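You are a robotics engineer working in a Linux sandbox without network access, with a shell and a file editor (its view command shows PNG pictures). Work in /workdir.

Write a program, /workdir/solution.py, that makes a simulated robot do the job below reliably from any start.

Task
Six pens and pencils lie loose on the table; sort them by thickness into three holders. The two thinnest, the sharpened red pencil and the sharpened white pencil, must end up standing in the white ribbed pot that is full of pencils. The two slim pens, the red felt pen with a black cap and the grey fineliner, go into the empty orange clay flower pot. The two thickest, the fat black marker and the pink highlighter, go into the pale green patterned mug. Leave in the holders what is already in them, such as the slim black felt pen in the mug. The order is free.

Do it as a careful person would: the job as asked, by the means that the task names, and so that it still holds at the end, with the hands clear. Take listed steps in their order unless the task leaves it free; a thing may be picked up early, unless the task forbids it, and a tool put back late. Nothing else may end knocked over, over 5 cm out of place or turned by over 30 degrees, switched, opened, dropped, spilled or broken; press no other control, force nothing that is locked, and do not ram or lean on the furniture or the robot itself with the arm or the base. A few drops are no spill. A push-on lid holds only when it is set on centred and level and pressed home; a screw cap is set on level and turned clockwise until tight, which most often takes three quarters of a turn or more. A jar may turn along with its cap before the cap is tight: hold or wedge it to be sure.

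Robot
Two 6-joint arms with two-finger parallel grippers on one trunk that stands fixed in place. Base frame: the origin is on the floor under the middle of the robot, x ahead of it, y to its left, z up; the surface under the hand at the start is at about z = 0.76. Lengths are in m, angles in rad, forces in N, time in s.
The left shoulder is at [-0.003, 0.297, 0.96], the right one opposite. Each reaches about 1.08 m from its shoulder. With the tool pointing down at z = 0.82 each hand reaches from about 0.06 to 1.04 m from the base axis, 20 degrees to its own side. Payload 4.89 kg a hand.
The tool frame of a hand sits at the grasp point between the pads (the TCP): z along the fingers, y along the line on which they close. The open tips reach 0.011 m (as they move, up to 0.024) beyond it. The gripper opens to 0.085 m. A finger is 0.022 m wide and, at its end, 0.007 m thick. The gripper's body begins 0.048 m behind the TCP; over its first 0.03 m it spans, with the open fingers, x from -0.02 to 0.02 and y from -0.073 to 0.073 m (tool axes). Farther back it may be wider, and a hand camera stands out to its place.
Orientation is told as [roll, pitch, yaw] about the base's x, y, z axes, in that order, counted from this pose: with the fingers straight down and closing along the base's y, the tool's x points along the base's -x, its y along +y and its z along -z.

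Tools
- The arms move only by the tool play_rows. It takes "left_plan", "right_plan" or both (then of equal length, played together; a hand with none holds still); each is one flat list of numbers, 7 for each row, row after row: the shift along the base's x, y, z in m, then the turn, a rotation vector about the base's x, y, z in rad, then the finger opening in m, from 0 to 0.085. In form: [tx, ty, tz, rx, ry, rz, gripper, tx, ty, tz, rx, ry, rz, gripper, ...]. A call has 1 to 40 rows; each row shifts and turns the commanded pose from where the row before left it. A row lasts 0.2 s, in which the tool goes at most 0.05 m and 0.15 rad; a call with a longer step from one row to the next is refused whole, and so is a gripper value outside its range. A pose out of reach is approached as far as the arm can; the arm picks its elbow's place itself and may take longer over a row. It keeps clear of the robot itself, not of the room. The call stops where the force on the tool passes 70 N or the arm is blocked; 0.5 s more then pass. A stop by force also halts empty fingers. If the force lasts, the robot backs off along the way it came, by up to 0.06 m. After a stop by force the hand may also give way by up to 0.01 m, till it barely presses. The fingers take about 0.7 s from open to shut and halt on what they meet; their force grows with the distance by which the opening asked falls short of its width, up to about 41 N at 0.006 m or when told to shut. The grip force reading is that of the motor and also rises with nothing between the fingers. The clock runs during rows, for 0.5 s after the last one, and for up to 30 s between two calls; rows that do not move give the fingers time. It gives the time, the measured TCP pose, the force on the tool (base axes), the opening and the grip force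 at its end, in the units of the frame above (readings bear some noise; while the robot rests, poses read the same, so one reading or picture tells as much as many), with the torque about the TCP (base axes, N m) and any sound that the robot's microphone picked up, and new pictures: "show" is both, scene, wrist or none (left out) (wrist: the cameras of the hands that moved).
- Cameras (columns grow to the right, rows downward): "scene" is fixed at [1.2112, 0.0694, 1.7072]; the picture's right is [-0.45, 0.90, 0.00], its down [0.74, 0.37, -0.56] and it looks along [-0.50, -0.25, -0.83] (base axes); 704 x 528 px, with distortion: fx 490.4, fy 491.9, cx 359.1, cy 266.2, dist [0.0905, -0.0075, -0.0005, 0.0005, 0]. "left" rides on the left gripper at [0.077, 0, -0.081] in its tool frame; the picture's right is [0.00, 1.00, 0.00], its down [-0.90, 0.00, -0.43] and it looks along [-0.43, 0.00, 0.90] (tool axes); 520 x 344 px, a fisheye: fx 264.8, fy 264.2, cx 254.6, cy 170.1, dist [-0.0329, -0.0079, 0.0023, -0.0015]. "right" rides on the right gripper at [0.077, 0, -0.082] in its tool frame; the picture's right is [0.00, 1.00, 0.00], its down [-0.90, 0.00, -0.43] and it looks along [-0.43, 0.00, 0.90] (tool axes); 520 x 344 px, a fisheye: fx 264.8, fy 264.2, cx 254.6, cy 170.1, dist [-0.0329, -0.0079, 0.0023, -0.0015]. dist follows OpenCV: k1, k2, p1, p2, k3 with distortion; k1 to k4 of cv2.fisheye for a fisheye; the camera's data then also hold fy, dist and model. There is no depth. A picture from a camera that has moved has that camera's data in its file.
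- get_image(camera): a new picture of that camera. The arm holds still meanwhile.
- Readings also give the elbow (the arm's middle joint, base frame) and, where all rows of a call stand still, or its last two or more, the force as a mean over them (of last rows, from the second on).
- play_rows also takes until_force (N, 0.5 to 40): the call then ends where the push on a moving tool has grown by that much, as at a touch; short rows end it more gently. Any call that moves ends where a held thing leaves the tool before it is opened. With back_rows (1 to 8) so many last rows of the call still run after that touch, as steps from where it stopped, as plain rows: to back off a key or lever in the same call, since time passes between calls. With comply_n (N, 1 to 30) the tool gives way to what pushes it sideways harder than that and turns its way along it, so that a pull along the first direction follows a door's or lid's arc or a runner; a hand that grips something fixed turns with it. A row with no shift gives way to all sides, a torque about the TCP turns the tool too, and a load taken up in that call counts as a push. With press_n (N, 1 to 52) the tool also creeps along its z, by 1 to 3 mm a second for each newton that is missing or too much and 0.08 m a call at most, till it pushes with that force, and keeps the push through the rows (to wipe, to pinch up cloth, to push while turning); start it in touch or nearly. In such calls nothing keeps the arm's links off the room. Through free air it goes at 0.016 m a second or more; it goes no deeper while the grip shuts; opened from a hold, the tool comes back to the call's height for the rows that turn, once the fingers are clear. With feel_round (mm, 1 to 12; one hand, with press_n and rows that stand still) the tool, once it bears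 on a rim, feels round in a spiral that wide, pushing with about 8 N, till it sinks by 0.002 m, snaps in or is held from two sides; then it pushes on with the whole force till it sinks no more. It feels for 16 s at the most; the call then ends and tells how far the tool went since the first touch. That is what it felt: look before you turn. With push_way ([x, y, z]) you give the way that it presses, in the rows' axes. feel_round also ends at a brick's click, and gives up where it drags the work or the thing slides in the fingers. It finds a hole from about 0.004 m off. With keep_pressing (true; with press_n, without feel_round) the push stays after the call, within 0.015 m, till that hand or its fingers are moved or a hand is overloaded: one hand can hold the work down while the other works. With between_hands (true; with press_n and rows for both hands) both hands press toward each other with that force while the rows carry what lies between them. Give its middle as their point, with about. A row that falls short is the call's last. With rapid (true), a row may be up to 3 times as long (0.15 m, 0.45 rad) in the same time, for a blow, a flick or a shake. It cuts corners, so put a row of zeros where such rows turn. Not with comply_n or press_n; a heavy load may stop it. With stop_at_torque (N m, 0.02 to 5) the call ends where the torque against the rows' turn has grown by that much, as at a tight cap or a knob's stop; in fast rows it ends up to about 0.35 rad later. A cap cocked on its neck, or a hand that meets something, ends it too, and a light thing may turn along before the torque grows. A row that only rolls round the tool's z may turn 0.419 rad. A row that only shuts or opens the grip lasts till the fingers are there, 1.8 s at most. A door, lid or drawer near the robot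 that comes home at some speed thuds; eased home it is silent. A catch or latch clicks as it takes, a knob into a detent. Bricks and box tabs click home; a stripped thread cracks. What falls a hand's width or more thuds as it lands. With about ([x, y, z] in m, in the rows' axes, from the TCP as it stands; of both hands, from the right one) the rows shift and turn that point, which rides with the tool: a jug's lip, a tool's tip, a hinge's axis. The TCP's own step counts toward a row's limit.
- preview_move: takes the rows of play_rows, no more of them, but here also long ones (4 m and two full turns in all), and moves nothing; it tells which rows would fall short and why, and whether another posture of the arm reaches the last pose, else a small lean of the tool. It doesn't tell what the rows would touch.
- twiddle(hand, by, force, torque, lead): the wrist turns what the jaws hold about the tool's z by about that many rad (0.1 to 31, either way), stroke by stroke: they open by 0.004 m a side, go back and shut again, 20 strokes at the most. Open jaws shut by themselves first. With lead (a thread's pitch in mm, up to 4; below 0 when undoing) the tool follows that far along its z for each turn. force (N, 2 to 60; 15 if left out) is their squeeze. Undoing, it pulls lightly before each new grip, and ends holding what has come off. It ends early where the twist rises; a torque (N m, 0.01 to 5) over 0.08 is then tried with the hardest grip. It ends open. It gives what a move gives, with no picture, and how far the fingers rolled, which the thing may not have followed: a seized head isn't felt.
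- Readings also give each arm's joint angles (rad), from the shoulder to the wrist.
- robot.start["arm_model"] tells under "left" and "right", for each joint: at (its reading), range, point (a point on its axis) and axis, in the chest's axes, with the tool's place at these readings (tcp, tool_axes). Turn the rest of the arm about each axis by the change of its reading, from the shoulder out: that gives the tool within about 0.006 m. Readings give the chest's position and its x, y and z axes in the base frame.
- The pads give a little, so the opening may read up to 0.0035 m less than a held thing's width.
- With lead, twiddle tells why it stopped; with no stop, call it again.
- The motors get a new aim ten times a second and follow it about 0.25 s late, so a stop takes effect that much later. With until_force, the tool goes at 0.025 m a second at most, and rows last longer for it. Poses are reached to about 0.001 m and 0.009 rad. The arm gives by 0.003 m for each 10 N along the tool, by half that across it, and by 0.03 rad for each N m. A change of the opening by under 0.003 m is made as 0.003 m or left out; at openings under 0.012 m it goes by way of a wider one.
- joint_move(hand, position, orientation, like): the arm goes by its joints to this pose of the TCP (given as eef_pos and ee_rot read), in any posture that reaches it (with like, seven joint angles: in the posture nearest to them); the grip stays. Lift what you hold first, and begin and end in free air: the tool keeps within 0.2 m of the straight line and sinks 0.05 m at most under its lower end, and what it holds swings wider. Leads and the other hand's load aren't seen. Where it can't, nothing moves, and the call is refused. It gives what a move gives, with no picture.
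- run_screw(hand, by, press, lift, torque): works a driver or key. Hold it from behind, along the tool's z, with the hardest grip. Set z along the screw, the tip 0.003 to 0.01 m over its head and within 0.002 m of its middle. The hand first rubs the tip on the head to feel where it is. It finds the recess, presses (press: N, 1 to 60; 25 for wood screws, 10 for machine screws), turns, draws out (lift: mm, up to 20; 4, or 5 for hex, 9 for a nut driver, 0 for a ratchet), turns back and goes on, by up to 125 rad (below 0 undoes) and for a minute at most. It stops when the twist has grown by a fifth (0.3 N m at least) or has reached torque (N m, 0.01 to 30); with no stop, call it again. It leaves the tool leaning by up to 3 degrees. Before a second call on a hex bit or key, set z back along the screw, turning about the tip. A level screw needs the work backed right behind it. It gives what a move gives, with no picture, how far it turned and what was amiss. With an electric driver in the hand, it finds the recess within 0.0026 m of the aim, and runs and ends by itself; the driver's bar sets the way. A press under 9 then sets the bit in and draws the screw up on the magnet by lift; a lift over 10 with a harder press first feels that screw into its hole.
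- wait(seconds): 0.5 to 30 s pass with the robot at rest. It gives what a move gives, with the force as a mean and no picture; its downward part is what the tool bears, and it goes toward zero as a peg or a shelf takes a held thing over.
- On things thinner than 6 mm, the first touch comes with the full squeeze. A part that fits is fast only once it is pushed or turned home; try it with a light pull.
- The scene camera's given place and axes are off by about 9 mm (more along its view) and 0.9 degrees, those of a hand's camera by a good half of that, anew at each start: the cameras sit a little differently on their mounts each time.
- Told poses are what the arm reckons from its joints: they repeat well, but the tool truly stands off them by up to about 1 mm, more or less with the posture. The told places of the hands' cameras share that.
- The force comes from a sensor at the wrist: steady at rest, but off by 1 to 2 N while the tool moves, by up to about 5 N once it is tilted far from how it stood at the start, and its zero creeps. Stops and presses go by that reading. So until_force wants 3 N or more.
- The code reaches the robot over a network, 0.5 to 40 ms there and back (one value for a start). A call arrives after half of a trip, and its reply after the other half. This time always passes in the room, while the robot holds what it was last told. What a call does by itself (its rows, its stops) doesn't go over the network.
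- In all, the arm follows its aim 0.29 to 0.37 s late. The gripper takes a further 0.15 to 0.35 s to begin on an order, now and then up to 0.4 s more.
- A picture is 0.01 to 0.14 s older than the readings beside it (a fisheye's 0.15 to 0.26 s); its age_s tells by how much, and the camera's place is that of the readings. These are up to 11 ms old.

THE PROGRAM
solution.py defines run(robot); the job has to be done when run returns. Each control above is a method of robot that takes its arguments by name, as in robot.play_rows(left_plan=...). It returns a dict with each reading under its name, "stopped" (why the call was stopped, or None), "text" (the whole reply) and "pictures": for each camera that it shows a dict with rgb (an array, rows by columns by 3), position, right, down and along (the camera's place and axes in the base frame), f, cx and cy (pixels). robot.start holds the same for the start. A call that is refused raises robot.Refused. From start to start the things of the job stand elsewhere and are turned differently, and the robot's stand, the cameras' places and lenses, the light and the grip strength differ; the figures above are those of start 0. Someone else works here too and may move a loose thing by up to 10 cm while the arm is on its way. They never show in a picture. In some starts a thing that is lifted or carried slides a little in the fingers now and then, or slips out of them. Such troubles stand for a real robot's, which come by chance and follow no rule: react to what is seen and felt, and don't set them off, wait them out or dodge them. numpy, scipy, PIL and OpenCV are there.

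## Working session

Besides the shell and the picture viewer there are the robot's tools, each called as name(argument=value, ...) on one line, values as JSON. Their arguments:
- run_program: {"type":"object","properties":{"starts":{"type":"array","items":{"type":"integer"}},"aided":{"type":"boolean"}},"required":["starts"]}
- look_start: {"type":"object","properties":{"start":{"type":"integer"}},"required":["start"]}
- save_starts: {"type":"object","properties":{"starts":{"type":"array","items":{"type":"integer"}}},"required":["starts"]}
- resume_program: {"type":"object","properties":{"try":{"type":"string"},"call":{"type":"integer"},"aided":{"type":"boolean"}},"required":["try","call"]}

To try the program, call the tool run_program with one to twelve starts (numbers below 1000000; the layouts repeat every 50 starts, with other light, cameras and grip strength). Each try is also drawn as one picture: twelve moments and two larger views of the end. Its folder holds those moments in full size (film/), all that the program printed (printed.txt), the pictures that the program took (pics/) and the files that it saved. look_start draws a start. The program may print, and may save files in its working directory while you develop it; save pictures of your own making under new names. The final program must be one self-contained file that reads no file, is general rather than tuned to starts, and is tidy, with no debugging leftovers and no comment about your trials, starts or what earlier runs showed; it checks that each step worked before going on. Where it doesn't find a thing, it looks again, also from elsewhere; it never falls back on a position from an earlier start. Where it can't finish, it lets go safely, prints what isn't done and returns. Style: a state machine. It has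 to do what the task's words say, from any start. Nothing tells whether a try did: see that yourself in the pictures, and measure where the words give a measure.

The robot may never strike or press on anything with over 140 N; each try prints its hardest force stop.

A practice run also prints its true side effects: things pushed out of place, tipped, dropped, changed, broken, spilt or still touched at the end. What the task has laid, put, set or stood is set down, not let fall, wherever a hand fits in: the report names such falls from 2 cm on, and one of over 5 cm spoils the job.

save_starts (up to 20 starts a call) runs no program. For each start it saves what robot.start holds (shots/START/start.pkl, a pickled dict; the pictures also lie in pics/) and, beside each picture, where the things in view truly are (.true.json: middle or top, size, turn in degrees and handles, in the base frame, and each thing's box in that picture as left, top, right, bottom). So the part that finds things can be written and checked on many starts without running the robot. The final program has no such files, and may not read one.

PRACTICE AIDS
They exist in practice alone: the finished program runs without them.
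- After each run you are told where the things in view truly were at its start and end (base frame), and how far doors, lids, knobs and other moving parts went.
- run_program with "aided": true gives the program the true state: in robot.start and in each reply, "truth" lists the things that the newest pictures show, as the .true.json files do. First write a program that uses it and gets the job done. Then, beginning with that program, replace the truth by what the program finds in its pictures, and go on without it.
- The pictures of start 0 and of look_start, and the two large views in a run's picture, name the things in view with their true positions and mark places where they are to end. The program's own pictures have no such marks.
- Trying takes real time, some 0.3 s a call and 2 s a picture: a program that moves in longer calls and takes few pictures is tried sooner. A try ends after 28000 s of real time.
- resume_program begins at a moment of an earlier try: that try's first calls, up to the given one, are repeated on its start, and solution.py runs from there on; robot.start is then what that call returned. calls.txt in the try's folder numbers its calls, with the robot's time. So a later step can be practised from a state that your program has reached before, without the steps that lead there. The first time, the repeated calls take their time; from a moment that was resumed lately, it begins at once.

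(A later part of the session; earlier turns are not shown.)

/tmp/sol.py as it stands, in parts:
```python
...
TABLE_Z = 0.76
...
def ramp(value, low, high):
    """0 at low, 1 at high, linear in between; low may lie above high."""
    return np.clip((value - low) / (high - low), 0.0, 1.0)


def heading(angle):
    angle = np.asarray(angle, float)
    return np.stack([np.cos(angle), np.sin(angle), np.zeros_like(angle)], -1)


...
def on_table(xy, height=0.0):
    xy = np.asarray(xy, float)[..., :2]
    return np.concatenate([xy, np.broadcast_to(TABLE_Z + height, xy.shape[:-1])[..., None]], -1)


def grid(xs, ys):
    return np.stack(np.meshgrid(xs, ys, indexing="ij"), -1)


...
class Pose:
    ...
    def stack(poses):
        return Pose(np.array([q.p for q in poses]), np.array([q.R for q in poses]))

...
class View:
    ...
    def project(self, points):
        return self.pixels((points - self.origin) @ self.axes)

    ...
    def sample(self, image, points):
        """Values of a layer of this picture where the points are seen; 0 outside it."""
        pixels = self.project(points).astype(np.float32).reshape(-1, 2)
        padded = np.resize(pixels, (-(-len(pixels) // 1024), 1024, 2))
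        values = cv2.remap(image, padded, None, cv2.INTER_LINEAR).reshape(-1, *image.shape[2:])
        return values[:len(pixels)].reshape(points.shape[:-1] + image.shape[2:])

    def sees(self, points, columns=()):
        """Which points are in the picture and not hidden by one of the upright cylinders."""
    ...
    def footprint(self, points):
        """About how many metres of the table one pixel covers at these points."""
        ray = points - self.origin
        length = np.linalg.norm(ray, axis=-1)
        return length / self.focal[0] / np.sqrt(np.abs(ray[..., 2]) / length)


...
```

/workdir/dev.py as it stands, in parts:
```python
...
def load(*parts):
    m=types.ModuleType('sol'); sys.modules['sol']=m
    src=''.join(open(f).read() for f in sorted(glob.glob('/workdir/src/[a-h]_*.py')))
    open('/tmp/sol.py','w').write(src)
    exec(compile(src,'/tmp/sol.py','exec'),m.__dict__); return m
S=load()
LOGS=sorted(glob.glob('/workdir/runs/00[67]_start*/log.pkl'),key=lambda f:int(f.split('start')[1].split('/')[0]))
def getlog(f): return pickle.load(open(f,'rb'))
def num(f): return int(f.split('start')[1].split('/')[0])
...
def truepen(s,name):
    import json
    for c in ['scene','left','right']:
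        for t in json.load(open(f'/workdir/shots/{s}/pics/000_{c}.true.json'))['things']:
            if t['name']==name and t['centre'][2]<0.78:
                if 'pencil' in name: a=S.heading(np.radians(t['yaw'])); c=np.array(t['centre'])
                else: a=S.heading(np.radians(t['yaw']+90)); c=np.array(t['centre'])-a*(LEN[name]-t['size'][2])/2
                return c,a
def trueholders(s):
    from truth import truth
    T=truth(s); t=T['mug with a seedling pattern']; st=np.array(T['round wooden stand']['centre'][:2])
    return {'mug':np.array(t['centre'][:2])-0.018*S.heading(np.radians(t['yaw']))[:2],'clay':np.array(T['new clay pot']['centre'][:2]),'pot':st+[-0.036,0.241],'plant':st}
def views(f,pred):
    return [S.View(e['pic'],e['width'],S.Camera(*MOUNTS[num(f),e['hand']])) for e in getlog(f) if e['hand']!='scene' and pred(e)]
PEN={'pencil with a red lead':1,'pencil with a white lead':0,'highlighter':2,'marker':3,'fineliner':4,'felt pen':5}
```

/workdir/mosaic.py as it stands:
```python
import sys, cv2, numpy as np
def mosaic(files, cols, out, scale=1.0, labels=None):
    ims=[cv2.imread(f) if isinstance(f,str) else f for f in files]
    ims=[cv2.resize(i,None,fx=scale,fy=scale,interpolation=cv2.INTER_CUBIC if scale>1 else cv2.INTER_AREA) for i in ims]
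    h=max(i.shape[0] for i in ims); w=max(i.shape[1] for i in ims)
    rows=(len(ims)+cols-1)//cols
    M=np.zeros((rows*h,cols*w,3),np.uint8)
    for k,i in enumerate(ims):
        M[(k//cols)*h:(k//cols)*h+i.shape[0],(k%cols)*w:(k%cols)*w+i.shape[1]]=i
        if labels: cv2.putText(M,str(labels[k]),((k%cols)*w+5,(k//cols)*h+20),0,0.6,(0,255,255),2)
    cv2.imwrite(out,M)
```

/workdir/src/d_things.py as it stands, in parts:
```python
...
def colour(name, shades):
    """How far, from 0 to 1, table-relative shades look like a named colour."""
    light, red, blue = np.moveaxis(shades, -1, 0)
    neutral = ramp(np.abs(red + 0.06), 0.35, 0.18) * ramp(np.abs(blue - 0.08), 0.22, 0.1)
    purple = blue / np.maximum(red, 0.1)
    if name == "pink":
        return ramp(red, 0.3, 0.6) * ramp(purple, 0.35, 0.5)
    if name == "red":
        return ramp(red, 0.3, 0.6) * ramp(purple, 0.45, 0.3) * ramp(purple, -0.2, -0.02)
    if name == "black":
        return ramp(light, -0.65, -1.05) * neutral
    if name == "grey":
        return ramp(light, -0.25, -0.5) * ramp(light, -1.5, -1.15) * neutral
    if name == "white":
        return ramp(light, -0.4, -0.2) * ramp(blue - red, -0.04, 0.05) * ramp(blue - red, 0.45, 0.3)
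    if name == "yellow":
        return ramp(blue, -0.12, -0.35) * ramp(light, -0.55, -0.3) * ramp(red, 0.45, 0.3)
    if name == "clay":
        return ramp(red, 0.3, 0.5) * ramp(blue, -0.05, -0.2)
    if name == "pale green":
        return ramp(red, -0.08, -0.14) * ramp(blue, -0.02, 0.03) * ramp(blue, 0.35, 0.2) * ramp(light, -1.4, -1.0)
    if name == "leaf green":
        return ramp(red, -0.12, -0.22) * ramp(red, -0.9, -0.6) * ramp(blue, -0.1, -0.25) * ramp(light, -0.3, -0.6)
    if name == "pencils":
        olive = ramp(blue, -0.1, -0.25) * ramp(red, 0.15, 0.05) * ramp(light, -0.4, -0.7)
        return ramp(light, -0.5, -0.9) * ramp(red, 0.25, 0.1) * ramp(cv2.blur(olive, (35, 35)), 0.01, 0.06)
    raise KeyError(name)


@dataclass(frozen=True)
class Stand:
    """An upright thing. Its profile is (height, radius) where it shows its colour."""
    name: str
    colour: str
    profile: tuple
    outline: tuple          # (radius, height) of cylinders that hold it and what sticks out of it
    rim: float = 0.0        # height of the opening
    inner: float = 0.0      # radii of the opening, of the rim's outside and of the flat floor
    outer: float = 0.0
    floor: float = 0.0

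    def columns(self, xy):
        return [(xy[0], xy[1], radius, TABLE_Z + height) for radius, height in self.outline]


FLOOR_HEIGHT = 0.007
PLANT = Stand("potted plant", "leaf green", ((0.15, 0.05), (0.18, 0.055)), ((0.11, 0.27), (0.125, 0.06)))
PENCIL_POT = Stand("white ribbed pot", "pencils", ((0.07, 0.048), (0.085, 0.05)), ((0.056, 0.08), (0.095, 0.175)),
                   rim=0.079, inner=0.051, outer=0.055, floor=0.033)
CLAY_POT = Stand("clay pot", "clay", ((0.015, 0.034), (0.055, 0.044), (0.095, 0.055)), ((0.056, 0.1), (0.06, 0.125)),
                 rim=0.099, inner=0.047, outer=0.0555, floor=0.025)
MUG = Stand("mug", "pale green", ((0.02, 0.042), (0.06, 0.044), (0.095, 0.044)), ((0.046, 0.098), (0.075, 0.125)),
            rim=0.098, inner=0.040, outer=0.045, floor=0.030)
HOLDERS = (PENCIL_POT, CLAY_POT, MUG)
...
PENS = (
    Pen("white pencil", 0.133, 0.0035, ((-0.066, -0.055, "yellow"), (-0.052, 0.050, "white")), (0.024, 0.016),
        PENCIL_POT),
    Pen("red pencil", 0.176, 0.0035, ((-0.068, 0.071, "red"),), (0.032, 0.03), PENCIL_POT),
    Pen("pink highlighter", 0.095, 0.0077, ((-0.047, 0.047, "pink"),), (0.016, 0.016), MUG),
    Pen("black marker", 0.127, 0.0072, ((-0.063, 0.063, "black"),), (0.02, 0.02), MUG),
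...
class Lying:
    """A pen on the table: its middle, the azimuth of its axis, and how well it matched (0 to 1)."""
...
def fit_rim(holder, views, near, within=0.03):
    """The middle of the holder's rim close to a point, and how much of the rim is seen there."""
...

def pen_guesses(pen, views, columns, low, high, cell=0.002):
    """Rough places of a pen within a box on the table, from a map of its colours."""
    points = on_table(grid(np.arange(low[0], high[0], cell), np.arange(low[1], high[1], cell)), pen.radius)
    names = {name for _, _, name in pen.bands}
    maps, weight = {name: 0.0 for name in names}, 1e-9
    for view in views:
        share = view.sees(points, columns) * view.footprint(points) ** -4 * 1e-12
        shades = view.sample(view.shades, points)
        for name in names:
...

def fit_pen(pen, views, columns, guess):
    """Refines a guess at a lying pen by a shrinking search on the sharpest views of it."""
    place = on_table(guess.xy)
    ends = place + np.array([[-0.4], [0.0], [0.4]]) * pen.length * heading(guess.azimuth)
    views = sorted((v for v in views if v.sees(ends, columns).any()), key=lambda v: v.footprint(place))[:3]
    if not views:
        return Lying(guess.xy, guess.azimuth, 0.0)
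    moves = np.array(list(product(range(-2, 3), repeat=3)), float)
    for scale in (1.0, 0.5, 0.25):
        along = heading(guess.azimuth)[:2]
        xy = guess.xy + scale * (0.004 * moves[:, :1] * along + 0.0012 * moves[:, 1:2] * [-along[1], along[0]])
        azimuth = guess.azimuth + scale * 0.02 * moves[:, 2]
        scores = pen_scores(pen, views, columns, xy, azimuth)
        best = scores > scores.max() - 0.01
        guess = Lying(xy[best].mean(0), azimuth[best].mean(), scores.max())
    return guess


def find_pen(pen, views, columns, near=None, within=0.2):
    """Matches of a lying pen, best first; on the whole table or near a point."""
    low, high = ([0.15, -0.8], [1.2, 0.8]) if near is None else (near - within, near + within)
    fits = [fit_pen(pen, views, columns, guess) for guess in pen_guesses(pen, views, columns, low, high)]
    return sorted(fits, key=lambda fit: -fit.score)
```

View /workdir/v/x.png

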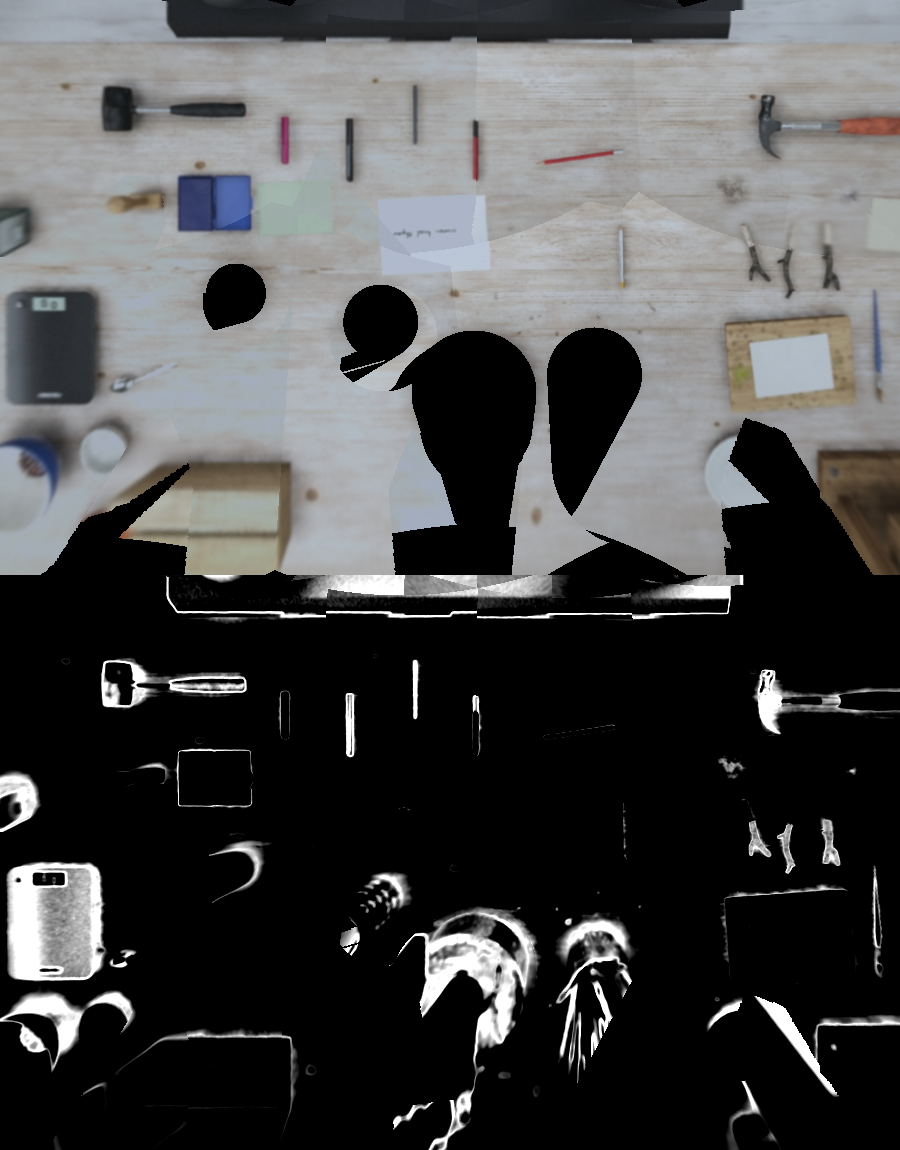

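```bash
cd /workdir; python - <<'EOF'
import re
s=open('src/d_things.py').read()
a=s.index('def pen_guesses'); b=s.index('def fit_pen')
new='''class TableMap:
    """A box of the table seen from above, each spot taken from the view that shows it sharpest."""
    CELL = 0.002

    def __init__(self, views, columns, low=(0.2, -0.85), high=(1.2, 0.85)):
        self.views, self.columns, self.low = views, columns, np.array(low)
        self.points = on_table(grid(*(np.arange(a, b, self.CELL) for a, b in zip(low, high))), 0.004)
        rows, cols = self.points.shape[:2]
        coarse = self.points[::4, ::4]
        sharpness = np.array([ndimage.binary_erosion(view.sees(coarse, columns), border_value=1)
                              / view.footprint(coarse) for view in views])
        best = np.where(sharpness.max(0) > 0, sharpness.argmax(0), -1).repeat(4, 0).repeat(4, 1)[:rows, :cols]
        self.shades = np.zeros((rows, cols, 3), np.float32)
        for number in np.unique(best[best >= 0]):
            self.shades[best == number] = views[number].sample(views[number].shades, self.points[best == number])

    def at(self, layer, xy):
        cells = ((xy - self.low) / self.CELL).astype(np.float32)
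        return cv2.remap(layer, cells[..., 1], cells[..., 0], cv2.INTER_LINEAR)

    def stripes(self, name, radius):
        """Where the table has a narrow stripe of this colour."""
        size = 2 * int((radius + 0.004) / self.CELL) + 3
        standing_out = self.shades @ np.array(CONTRAST.get(name, DARKER), np.float32)
        ridge = cv2.morphologyEx(standing_out, cv2.MORPH_TOPHAT, np.ones((size, size), np.uint8))
        return (colour(name, self.shades) * ramp(ridge, 0.15, 0.9)).astype(np.float32)

    def guesses(self, pen):
        """A few rough places of a pen: lines through its most telling colour, scored along its bands."""
        maps = {name: self.stripes(name, pen.radius) for _, _, name in pen.bands}
        start, end, name = pen.bands[0] if pen.bands[0][2] == "yellow" else pen.bands[-1]
        smooth = cv2.GaussianBlur(maps[name], (0, 0), 1.0)
        peaks = (smooth == cv2.dilate(smooth, np.ones((9, 9), np.uint8))) & (smooth > 0.12)
        seeds = self.points[peaks][np.argsort(-smooth[peaks])[:300], :2]
        azimuths, stations = np.radians(np.arange(0, 360, 2.0)), np.arange(-pen.length, pen.length, self.CELL)
        lines, shifts = heading(azimuths)[:, None, :2] * stations[:, None], np.arange(start, end, self.CELL)
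        found = []
        for seed in seeds:
            fit = 1.0
            for a, b, band in pen.bands:
                sums = np.cumsum(self.at(maps[band], seed + lines), 1)
                first, last = (np.searchsorted(stations[:-1], edge - shifts) for edge in (a, b))
                fit = fit * (sums[:, last] - sums[:, first]) / (last - first)
            i, k = np.unravel_index(fit.argmax(), fit.shape)
            found.append(Lying(seed - shifts[k] * heading(azimuths[i])[:2], azimuths[i], fit[i, k]))
        distinct = []
        for guess in sorted(found, key=lambda g: -g.score):
            if guess.score > 0.05 and all(np.linalg.norm(guess.xy - g.xy) > 0.03 for g in distinct):
                distinct.append(guess)
        return distinct[:4]

    def find(self, pen):
        """Matches of a lying pen, best first."""
        fits = [fit_pen(pen, self.views, self.columns, guess) for guess in self.guesses(pen)]
        return sorted(fits, key=lambda fit: -fit.score)


'''
s=s[:a]+s[b:]
a=s.index('def find_pen')
s=s[:a]+new
s=s.replace('''    if name == "yellow":
        rise = np.minimum(beyond_left[..., 2] - left[..., 2], beyond_right[..., 2] - right[..., 2]) / 0.2
    else:
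        way = {"white": [4.5, 0.0, 4.5], "grey": [-2.5, 0.0, 0.0]}.get(name, [-1.6, 0.0, 0.0])
        rise = np.minimum((left - beyond_left) @ way, (right - beyond_right) @ way)
''','''    way = CONTRAST.get(name, DARKER)
    rise = np.minimum((left - beyond_left) @ way, (right - beyond_right) @ way)
''')
s=s.replace('''@dataclass(frozen=True)
class Stand:''','''# Weights on the shades by which a colour stands out from the table; 1 is a clear difference.
DARKER = (-1.6, 0.0, 0.0)
CONTRAST = {"white": (4.5, 0.0, 4.5), "yellow": (0.0, 0.0, -5.0), "grey": (-2.5, 0.0, 0.0)}


@dataclass(frozen=True)
class Stand:''')
open('src/d_things.py','w').write(s)
EOF
cat > t_pen.py <<'EOF'
from dev import *
import sys
for f in LOGS:
    s=num(f); H=trueholders(s)
    cols=S.MUG.columns(H['mug'])+S.CLAY_POT.columns(H['clay'])+S.PENCIL_POT.columns(H['pot'])+S.PLANT.columns(H['plant'])
    V=views(f,lambda e:e['tag'] in('start','survey'))
    t=time.time(); M=S.TableMap(V,cols)
    row=[];row2=[]
    for name,i in PEN.items():
        pen=S.PENS[i]; c,a=truepen(s,name)
        def rep(fits):
            good=[g for g in fits if np.linalg.norm(g.xy-c[:2])<0.03]; bad=[g.score for g in fits if np.linalg.norm(g.xy-c[:2])>=0.03]+[0]
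            if not good: return f"MISS/{max(bad):.2f}"
            g=good[0]; d=g.xy-c[:2]; h=S.heading(g.azimuth)
            return f"{g.score:.2f}/{max(bad):.2f}[{d@a[:2]*1e3:.0f},{np.cross(a,np.r_[d,0])[2]*1e3:.1f},{np.degrees(np.arcsin(np.cross(a,h)[2])):.1f}]"
        row.append(rep(M.find(pen)))
        P=views(f,lambda e:e['tag']=='pre:'+name)
        row2.append(rep(S.TableMap(P,cols,c[:2]-0.2,c[:2]+0.2).find(pen)) if P else 'none')
    print(s,f'{time.time()-t:.1f}s',' '.join(row)); print('    pre ',' '.join(row2))
EOF
python t_pen.py
```

```text
2 1.7s 0.99/0.60[1,-1.7,0.3] 0.74/0.16[-1,-2.6,-0.8] 0.96/0.00[3,-0.5,0.1] 0.87/0.51[2,-0.3,0.3] 0.99/0.40[2,-0.1,0.3] 0.92/0.00[1,-0.3,0.1]
    pre  1.00/0.00[2,-0.3,0.1] 0.96/0.00[1,-1.0,-1.2] 1.00/0.00[3,-0.2,0.1] 1.00/0.05[3,0.6,-0.3] 1.00/0.38[3,0.1,0.1] 0.97/0.00[2,0.4,0.2]
3 1.7s 1.00/0.62[3,-0.8,-0.1] 0.65/0.00[1,0.7,-0.3] 1.00/0.00[1,-3.1,1.5] 0.92/0.60[0,-2.4,-0.5] 0.99/0.49[1,-1.4,0.2] 0.96/0.00[0,-0.4,0.0]
    pre  1.00/0.00[-0,-0.7,-0.1] 0.99/0.00[1,1.8,0.6] 1.00/0.00[0,-2.4,0.1] 1.00/0.17[0,-1.5,-0.7] 1.00/0.18[0,-1.1,0.0] 1.00/0.00[-2,-2.0,0.0]
4 1.8s 0.99/0.63[1,-0.4,-0.1] 0.94/0.16[1,-0.5,-0.1] 0.99/0.00[1,1.5,0.5] 0.92/0.56[-0,1.9,0.3] 0.99/0.48[-0,1.0,0.5] 0.95/0.00[-2,1.0,0.4]
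    pre  1.00/0.00[3,-0.1,-0.6] 0.97/0.00[1,0.2,1.9] 1.00/0.00[0,1.6,1.1] 1.00/0.19[-1,1.2,0.9] 1.00/0.29[0,2.1,0.0] 1.00/0.00[-1,2.6,0.2]
7 1.7s 1.00/0.62[-0,1.4,-0.3] 0.85/0.00[-1,-2.2,0.4] 0.96/0.00[0,-1.4,0.6] 0.78/0.45[-1,-0.9,-0.1] 0.97/0.57[-0,0.4,-0.1] 0.93/0.00[-1,0.5,-0.1]
    pre  1.00/0.00[2,2.7,-0.1] 1.00/0.00[-1,-2.4,0.9] 1.00/0.00[-0,-0.9,-0.0] 0.95/0.00[-2,-0.2,0.6] 0.99/0.40[1,-0.2,-0.3] 0.97/0.00[-1,-1.3,0.1]
11 2.0s 1.00/0.63[-0,5.2,0.2] 0.80/0.22[-5,0.3,1.5] 0.98/0.00[-1,1.0,-0.3] 0.89/0.59[-1,0.5,-1.3] 0.97/0.43[1,2.8,0.1] 0.90/0.00[2,3.2,0.1]
    pre  1.00/0.00[5,2.7,-0.5] 0.98/0.00[-5,-2.8,0.3] 1.00/0.00[-1,0.8,0.1] 0.99/0.20[0,2.7,0.5] 0.96/0.34[1,1.7,-0.5] 0.98/0.00[0,2.7,-0.4]
19 1.7s 0.99/0.62[-1,1.9,-0.0] 0.83/0.06[-2,-1.0,0.7] 0.97/0.00[-2,-1.3,-0.0] 0.91/0.63[-1,-1.4,0.3] 0.98/0.42[-2,-0.4,1.0] 0.93/0.00[-3,0.2,0.3]
    pre  1.00/0.00[-2,1.9,0.2] 1.00/0.00[-3,2.0,1.2] 1.00/0.00[0,-0.7,-0.2] 1.00/0.03[-0,-2.1,0.2] 1.00/0.43[-0,-0.5,0.0] 0.99/0.00[-1,-1.1,0.0]
26 1.7s 1.00/0.62[0,1.1,-0.0] 0.90/0.00[-1,-0.5,0.1] 0.97/0.00[-1,-2.8,0.4] 0.86/0.47[-2,-3.0,-0.2] 0.97/0.57[-1,-2.1,-0.2] 0.95/0.00[-2,-1.5,-0.1]
    pre  1.00/0.00[-1,1.7,-0.6] 0.98/0.00[-2,-1.7,0.2] 1.00/0.00[-1,-2.0,0.0] 1.00/0.00[-2,-1.7,0.6] 0.99/0.39[-0,-1.4,-0.1] 1.00/0.00[-1,-1.3,0.1]
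29 1.8s 0.98/0.62[0,0.1,0.2] 0.83/0.24[-1,-1.6,-0.2] 0.97/0.00[1,-2.8,0.2] 0.86/0.58[-1,-3.0,0.2] 0.98/0.54[1,-1.4,-0.0] 0.95/0.00[0,-1.2,0.3]
    pre  1.00/0.00[3,1.1,0.2] 0.99/0.00[-1,-0.5,-0.2] 1.00/0.00[-1,-2.5,0.0] 1.00/0.00[1,-1.8,-0.8] 1.00/0.32[2,-1.9,0.1] 1.00/0.00[1,-2.0,0.2]
33 1.8s 0.99/0.63[-1,-2.0,-0.2] 0.67/0.00[-1,0.6,-0.2] 0.99/0.00[-3,-0.2,0.5] 0.86/0.61[-3,1.8,-0.9] 0.99/0.40[-2,1.5,0.4] 0.96/0.00[-2,1.2,-0.2]
    pre  1.00/0.00[3,-0.5,0.2] 0.99/0.00[-1,1.3,1.2] 1.00/0.00[-2,-0.5,-0.5] 1.00/0.08[-2,0.5,-0.8] 0.99/0.31[-2,0.5,0.6] 1.00/0.00[-3,1.5,0.4]
37 1.7s 1.00/0.63[3,0.5,-0.5] 0.71/0.00[-1,-1.4,0.4] 0.98/0.00[3,-0.2,0.3] 0.89/0.56[1,-0.1,0.5] 0.99/0.50[1,-0.3,0.0] 0.95/0.00[-0,-0.4,0.3]
    pre  1.00/0.00[2,0.5,-0.7] 0.95/0.00[-2,-1.7,0.1] 1.00/0.00[2,0.5,-0.1] 1.00/0.07[2,0.7,-0.4] 1.00/0.26[2,0.9,0.1] 1.00/0.00[1,0.7,0.2]
```

```bash
cd /workdir; cat > t_x.py <<'EOF'
from dev import *
ims=[];lab=[]
for f in LOGS:
    s=num(f)
    if s not in (2,7,11): continue
    H=trueholders(s)
    for k in ['pot','mug']:
      for v in views(f,lambda e:e['tag']==k):
        u,w=v.project(S.on_table(H[k],0.09)).astype(int); im=cv2.copyMakeBorder(v.picture['rgb'][...,::-1].copy(),200,200,200,200,cv2.BORDER_CONSTANT)
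        r=130 if k=='pot' else 87
        ims.append(cv2.resize(im[w+200-r:w+200+r,u+200-r:u+200+r],(330,330),interpolation=cv2.INTER_CUBIC)); lab.append(f'{s} {k}')
mosaic(ims,6,'v/x.png',1,lab)
EOF
python t_x.py
```

```text
(no output)
```

View /workdir/v/x.png

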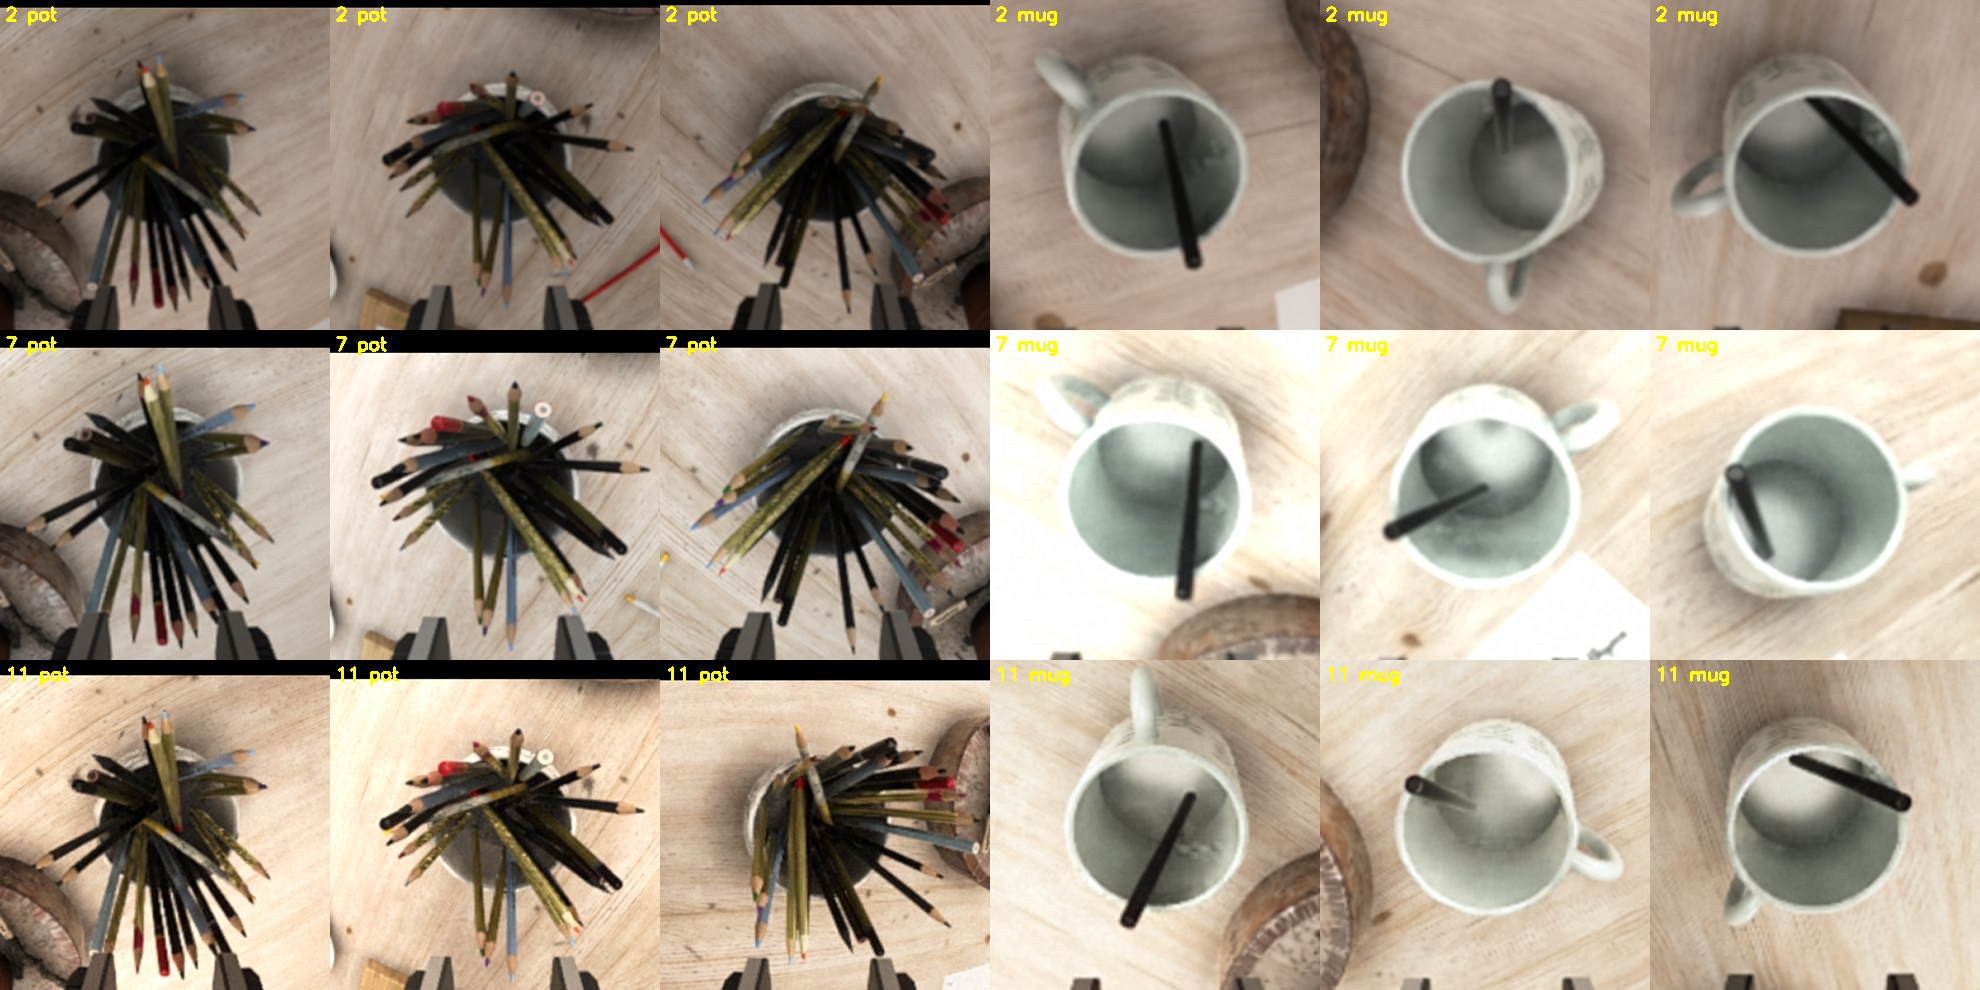

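```bash
cd /workdir; python - <<'EOF'
import json,glob,numpy as np
from dev import *
H=trueholders(2)
fs=sorted(glob.glob('runs/006_start2/pics/*.true.json'))
print(len(fs)); 
for c in ['scene']:
    for t in json.load(open(f'shots/2/pics/000_{c}.true.json'))['things']:
        if 'centre' in t and np.linalg.norm(np.array(t['centre'][:2])-H['pot'])<0.1 or 'felt' in t['name'] or 'mug' in t['name']:
            print({k:v for k,v in t.items() if k!='box'})
L=getlog(LOGS[0]); 
for n,t in L[-1]['truth'].items():
    p=t.get('centre',t.get('top'))
    if p is not None and np.linalg.norm(np.array(p[:2])-H['pot'])<0.12: print(t)
print(H['pot']); 
EOF
ls runs/005_start0 runs/005_start0/pics | head -40
```

```text
0
{'name': 'mug with a seedling pattern', 'centre': [0.94, -0.188, 0.809], 'size': [0.128, 0.092, 0.098], 'yaw': -150.0, 'tilt': 0, 'foot_top_z': [0.76, 0.858]}
{'name': 'felt pen', 'centre': [0.405, 0.05, 0.765], 'size': [0.009, 0.009, 0.11], 'yaw': -90.0, 'tilt': 90, 'foot_top_z': [0.76, 0.769]}
{'name': 'pencil with a black lead', 'centre': [0.812, 0.268, 0.834], 'size': [0.15, 0.007, 0.007], 'yaw': 9.0, 'tilt': 63, 'foot_top_z': [0.765, 0.902]}
{'name': 'pencil with a sky blue lead', 'centre': [0.82, 0.324, 0.843], 'size': [0.16, 0.007, 0.007], 'yaw': 131.0, 'tilt': 76, 'foot_top_z': [0.766, 0.92]}
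{'name': 'pencil with a dark grey lead', 'centre': [0.814, 0.277, 0.825], 'size': [0.134, 0.007, 0.007], 'yaw': 13.0, 'tilt': 63, 'foot_top_z': [0.765, 0.886]}
{'name': 'pencil with a violet lead', 'centre': [0.827, 0.328, 0.842], 'size': [0.154, 0.007, 0.007], 'yaw': 112.0, 'tilt': 83, 'foot_top_z': [0.766, 0.919]}
{'name': 'hb graphite pencil', 'centre': [0.825, 0.25, 0.839], 'size': [0.165, 0.007, 0.007], 'yaw': -130.0, 'tilt': 83, 'foot_top_z': [0.765, 0.913]}
{'name': 'nine-b graphite pencil', 'centre': [0.817, 0.287, 0.825], 'size': [0.149, 0.008, 0.008], 'yaw': -166.0, 'tilt': 50, 'foot_top_z': [0.765, 0.885]}
{'name': 'pencil pot', 'top': [0.849, 0.288, 0.767], 'size': [0.067, 0.067], 'yaw': -90.0}
{'name': 'pencil with a black lead', 'centre': [0.812, 0.268, 0.834], 'size': [0.15, 0.007, 0.007], 'yaw': 9.0, 'tilt': 63, 'foot_top_z': [0.765, 0.902]}
{'name': 'pencil with a sky blue lead', 'centre': [0.82, 0.324, 0.843], 'size': [0.16, 0.007, 0.007], 'yaw': 131.0, 'tilt': 76, 'foot_top_z': [0.766, 0.92]}
{'name': 'pencil with a dark grey lead', 'centre': [0.814, 0.277, 0.825], 'size': [0.134, 0.007, 0.007], 'yaw': 13.0, 'tilt': 63, 'foot_top_z': [0.765, 0.886]}
{'name': 'pencil with a violet lead', 'centre': [0.827, 0.328, 0.842], 'size': [0.154, 0.007, 0.007], 'yaw': 112.0, 'tilt': 83, 'foot_top_z': [0.766, 0.919]}
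{'name': 'hb graphite pencil', 'centre': [0.825, 0.25, 0.839], 'size': [0.165, 0.007, 0.007], 'yaw': -130.0, 'tilt': 83, 'foot_top_z': [0.765, 0.913]}
{'name': 'nine-b graphite pencil', 'centre': [0.817, 0.287, 0.825], 'size': [0.149, 0.008, 0.008], 'yaw': -166.0, 'tilt': 50, 'foot_top_z': [0.765, 0.885]}
{'name': 'pencil with a green lead', 'centre': [0.845, 0.333, 0.838], 'size': [0.149, 0.007, 0.007], 'yaw': 153.0, 'tilt': 95, 'foot_top_z': [0.766, 0.911]}
{'name': 'pencil with a light blue lead', 'centre': [0.822, 0.307, 0.827], 'size': [0.16, 0.007, 0.007], 'yaw': 167.0, 'tilt': 56, 'foot_top_z': [0.765, 0.889]}
{'name': 'pencil with an orange lead', 'centre': [0.828, 0.301, 0.826], 'size': [0.165, 0.007, 0.007], 'yaw': 171.0, 'tilt': 50, 'foot_top_z': [0.765, 0.888]}
{'name': 'pencil with a pale grey lead', 'centre': [0.852, 0.241, 0.846], 'size': [0.162, 0.007, 0.007], 'yaw': 99.0, 'tilt': 82, 'foot_top_z': [0.766, 0.925]}
{'name': 'two-b graphite pencil', 'centre': [0.882, 0.254, 0.847], 'size': [0.162, 0.007, 0.007], 'yaw': 136.0, 'tilt': 83, 'foot_top_z': [0.766, 0.928]}
{'name': 'charcoal pencil', 'centre': [0.896, 0.281, 0.847], 'size': [0.162, 0.007, 0.007], 'yaw': -168.0, 'tilt': 83, 'foot_top_z': [0.767, 0.928]}
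{'name': 'ebony graphite pencil', 'centre': [0.888, 0.261, 0.85], 'size': [0.166, 0.008, 0.008], 'yaw': -36.0, 'tilt': 84, 'foot_top_z': [0.766, 0.933]}
{'name': 'pencil with a navy lead', 'centre': [0.864, 0.242, 0.844], 'size': [0.163, 0.007, 0.007], 'yaw': -75.0, 'tilt': 76, 'foot_top_z': [0.766, 0.923]}
[0.849 0.288]
runs/005_start0:
calls.txt
film
film.png
log.pkl
pics
printed.txt
solution.py

runs/005_start0/pics:
000_left.json
000_left.png
000_right.json
000_right.png
000_scene.json
000_scene.png
004_right.json
004_right.png
006_right.json
006_right.png
011_right.json
011_right.png
013_right.json
013_right.png
017_right.json
017_right.png
019_right.json
019_right.png
021_right.json
021_right.png
022_scene.json
022_scene.png
026_right.json
026_right.png
029_right.json
029_right.png
031_right.json
031_right.png
036_right.json
036_right.png
```

```bash
cd /workdir; cat > t_x.py <<'EOF'
from dev import *
ims=[];lab=[]
def crop(v,img,c,r):
    u,w=v.project(S.on_table(c,0.08)).astype(int); im=cv2.copyMakeBorder(img,200,200,200,200,cv2.BORDER_CONSTANT)
    return cv2.resize(im[w+200-r:w+200+r,u+200-r:u+200+r],(300,300),interpolation=cv2.INTER_CUBIC)
for f in LOGS:
    s=num(f)
    if s not in (2,11,19,33): continue
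    H=trueholders(s)
    for v in views(f,lambda e:e['tag']=='pot'):
        sh=v.shades
        im=np.clip((np.stack([sh[...,0]+2*sh[...,2],sh[...,0],sh[...,0]+2*sh[...,1]],-1)+2.6)/2.6*255,0,255).astype(np.uint8)
        ims.append(crop(v,im,H['pot'],85)); lab.append(f'{s}')
        l,r,b=np.moveaxis(sh,-1,0)
        free=S.ramp(l,-1.75,-1.45)*S.ramp(np.abs(r+0.03),0.2,0.12)*S.ramp(np.abs(b-0.03),0.2,0.12)
        ims.append(crop(v,np.repeat((free*255).astype(np.uint8)[...,None],3,2),H['pot'],85)); lab.append('')
mosaic(ims,6,'v/x.png',1,lab)
EOF
python t_x.py
```

```text
(no output)
```

View /workdir/v/x.png

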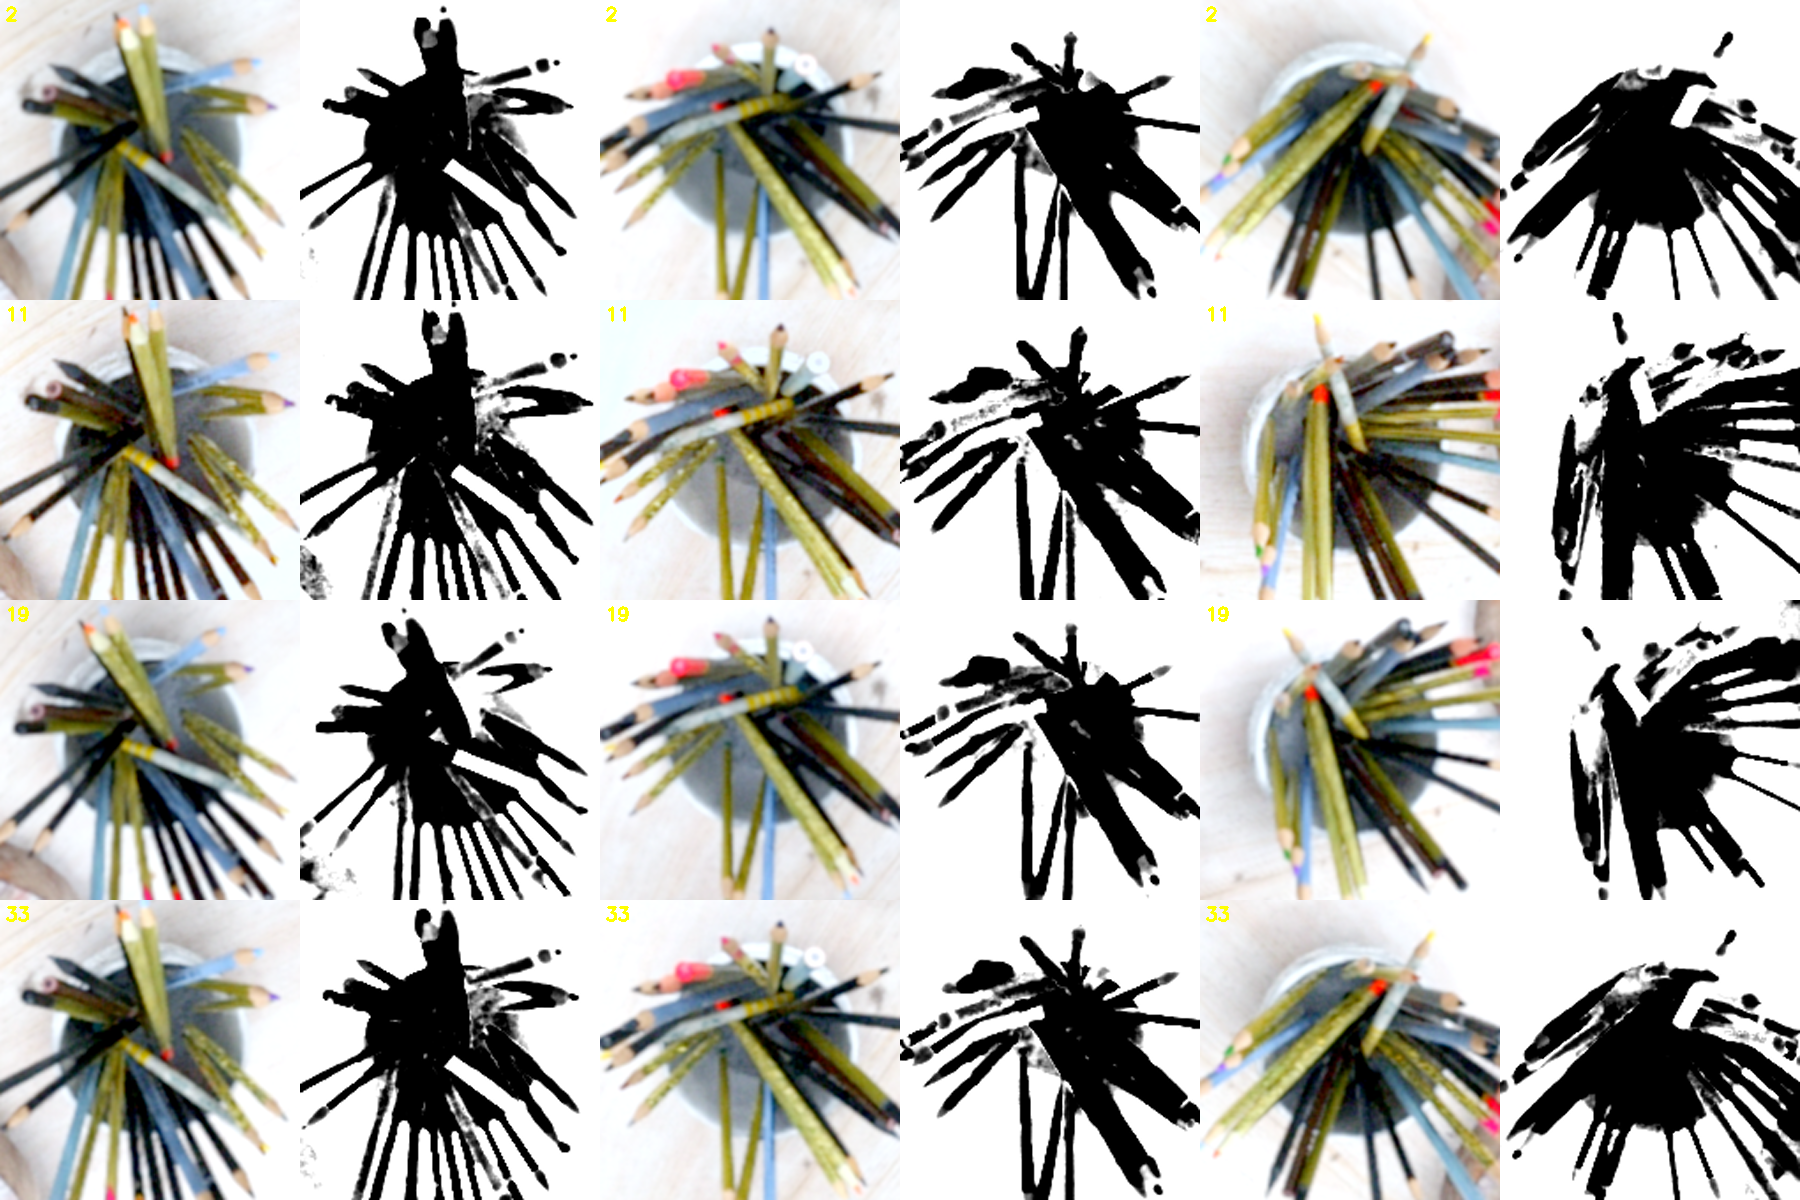

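```bash
cd /workdir; cat > src/e_contents.py <<'EOF'
# ---------------------------------------------------------------------------------- inside a holder

def clutter(view, holder):
    """How far each pixel shows a pen or an edge, not the plain table or the holder's plain wall."""
    light, red, blue = np.moveaxis(view.shades, -1, 0)
    plain = ramp(light, -2.0, -1.65) * ramp(np.abs(red + 0.05), 0.26, 0.16) * ramp(np.abs(blue - 0.02), 0.2, 0.12)
    if holder is CLAY_POT:
        plain = np.maximum(plain, colour("clay", view.shades))
    slope = ndimage.gaussian_gradient_magnitude(view.shades, 1.2, axes=(0, 1))
    edges = ramp(np.linalg.norm(slope, axis=-1), 0.04, 0.08).astype(np.float32)
    edges = cv2.morphologyEx(edges, cv2.MORPH_CLOSE, cv2.getStructuringElement(cv2.MORPH_ELLIPSE, (9, 9)))
    return np.maximum(cv2.erode(edges, np.ones((3, 3), np.uint8)), 1 - plain).astype(np.float32)


class Contents:
    """The room that is left in and over a holder: what at least one view sees through is free."""
    CELL = 0.0025
    SPAN, HEIGHT = 0.11, 0.2

    def __init__(self, holder, xy, views):
        across = np.arange(-self.SPAN, self.SPAN, self.CELL)
        cells = np.stack(np.meshgrid(across, across, np.arange(0, self.HEIGHT, self.CELL), indexing="ij"), -1)
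        radius, height = np.hypot(cells[..., 0], cells[..., 1]), cells[..., 2]
        possible = (radius < holder.room(height)) | (radius < holder.inner + (height - holder.rim))
        possible &= height < holder.tallest
        points = cells[possible] + on_table(xy)
        filled, seen = np.ones(len(points)), np.zeros(len(points), bool)
        for view in views:
            visible = view.sees(points) & holder.shows(xy, points, view.origin)
            filled = np.minimum(filled, np.where(visible, view.sample(clutter(view, holder), points), 1.0))
            seen |= visible
        self.filled = np.zeros(possible.shape)
        self.filled[possible] = np.where(seen, filled, 0.0)
        solid = ndimage.gaussian_filter(self.filled, 0.8) > 0.5
        self.distance = ndimage.distance_transform_edt(~solid, self.CELL) if solid.any() else 1 + self.filled

    def gap(self, offsets):
        """Distance to the nearest thing in the holder, from points counted from its foot."""
        cells = (offsets + [self.SPAN, self.SPAN, 0.0]) / self.CELL
        inside = np.clip(cells, 0, np.array(self.distance.shape) - 1)
        near = ndimage.map_coordinates(self.distance, np.moveaxis(inside, -1, 0), order=1)
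        return np.hypot(near, np.linalg.norm(cells - inside, axis=-1) * self.CELL)


EOF
python - <<'EOF'
s=open('/workdir/src/d_things.py').read()
s=s.replace('''    def columns(self, xy):
        return [(xy[0], xy[1], radius, TABLE_Z + height) for radius, height in self.outline]
''','''    tallest: float = 0.0    # height that the things in it can reach

    def columns(self, xy):
        return [(xy[0], xy[1], radius, TABLE_Z + height) for radius, height in self.outline]

    def room(self, height):
        """Inner radius at a height."""
        return np.interp(height, [FLOOR_HEIGHT, self.rim], [self.floor, self.inner])

    def shows(self, xy, points, eye):
        """Which points in or over the holder are not hidden from the eye by its wall."""
        rise = np.maximum(TABLE_Z + self.rim - points[..., 2:], 0.0)
        crossing = points + (eye - points) * rise / np.maximum(eye[2] - points[..., 2:], 1e-3)
        return (rise[..., 0] == 0) | (np.linalg.norm(crossing[..., :2] - xy, axis=-1) < self.inner - 0.002)
''').replace('''    floor: float = 0.0

    tallest''','''    floor: float = 0.0
    tallest''')
s=s.replace('floor=0.033)','floor=0.033, tallest=0.19)').replace('floor=0.025)','floor=0.025, tallest=0.135)').replace('floor=0.030)','floor=0.030, tallest=0.14)')
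open('/workdir/src/d_things.py','w').write(s)
EOF
cat > t_x.py <<'EOF'
from dev import *
ims=[];lab=[]
for f in LOGS:
    s=num(f)
    if s not in (2,7,11,19): continue
    H=trueholders(s)
    for k,h in [('pot',S.PENCIL_POT),('mug',S.MUG)]:
        if k=='mug' and s in(19,): continue
        V=views(f,lambda e:e['tag']==k); xy,_=S.fit_rim(h,V,H[k]); t=time.time(); C=S.Contents(h,xy,V); print(time.time()-t)
        for z in [0.015,0.03,0.045,0.06,0.075,0.09,0.11,0.13,0.15]:
            im=np.repeat((255-C.filled[:,:,int(z/C.CELL)]*255).astype(np.uint8)[...,None],3,2); im=cv2.resize(im,None,fx=2.3,fy=2.3,interpolation=cv2.INTER_NEAREST)
            cv2.circle(im,(102,102),int(h.room(z)/C.CELL*2.3),(0,0,255),1)
            ims.append(im); lab.append(f'{s} {z}')
mosaic(ims,9,'v/x.png',1,lab)
EOF
python t_x.py
```

```text
0.3720517158508301
0.1564803123474121
0.2731285095214844
0.14478349685668945
0.3083631992340088
0.1431446075439453
0.2957878112792969
```

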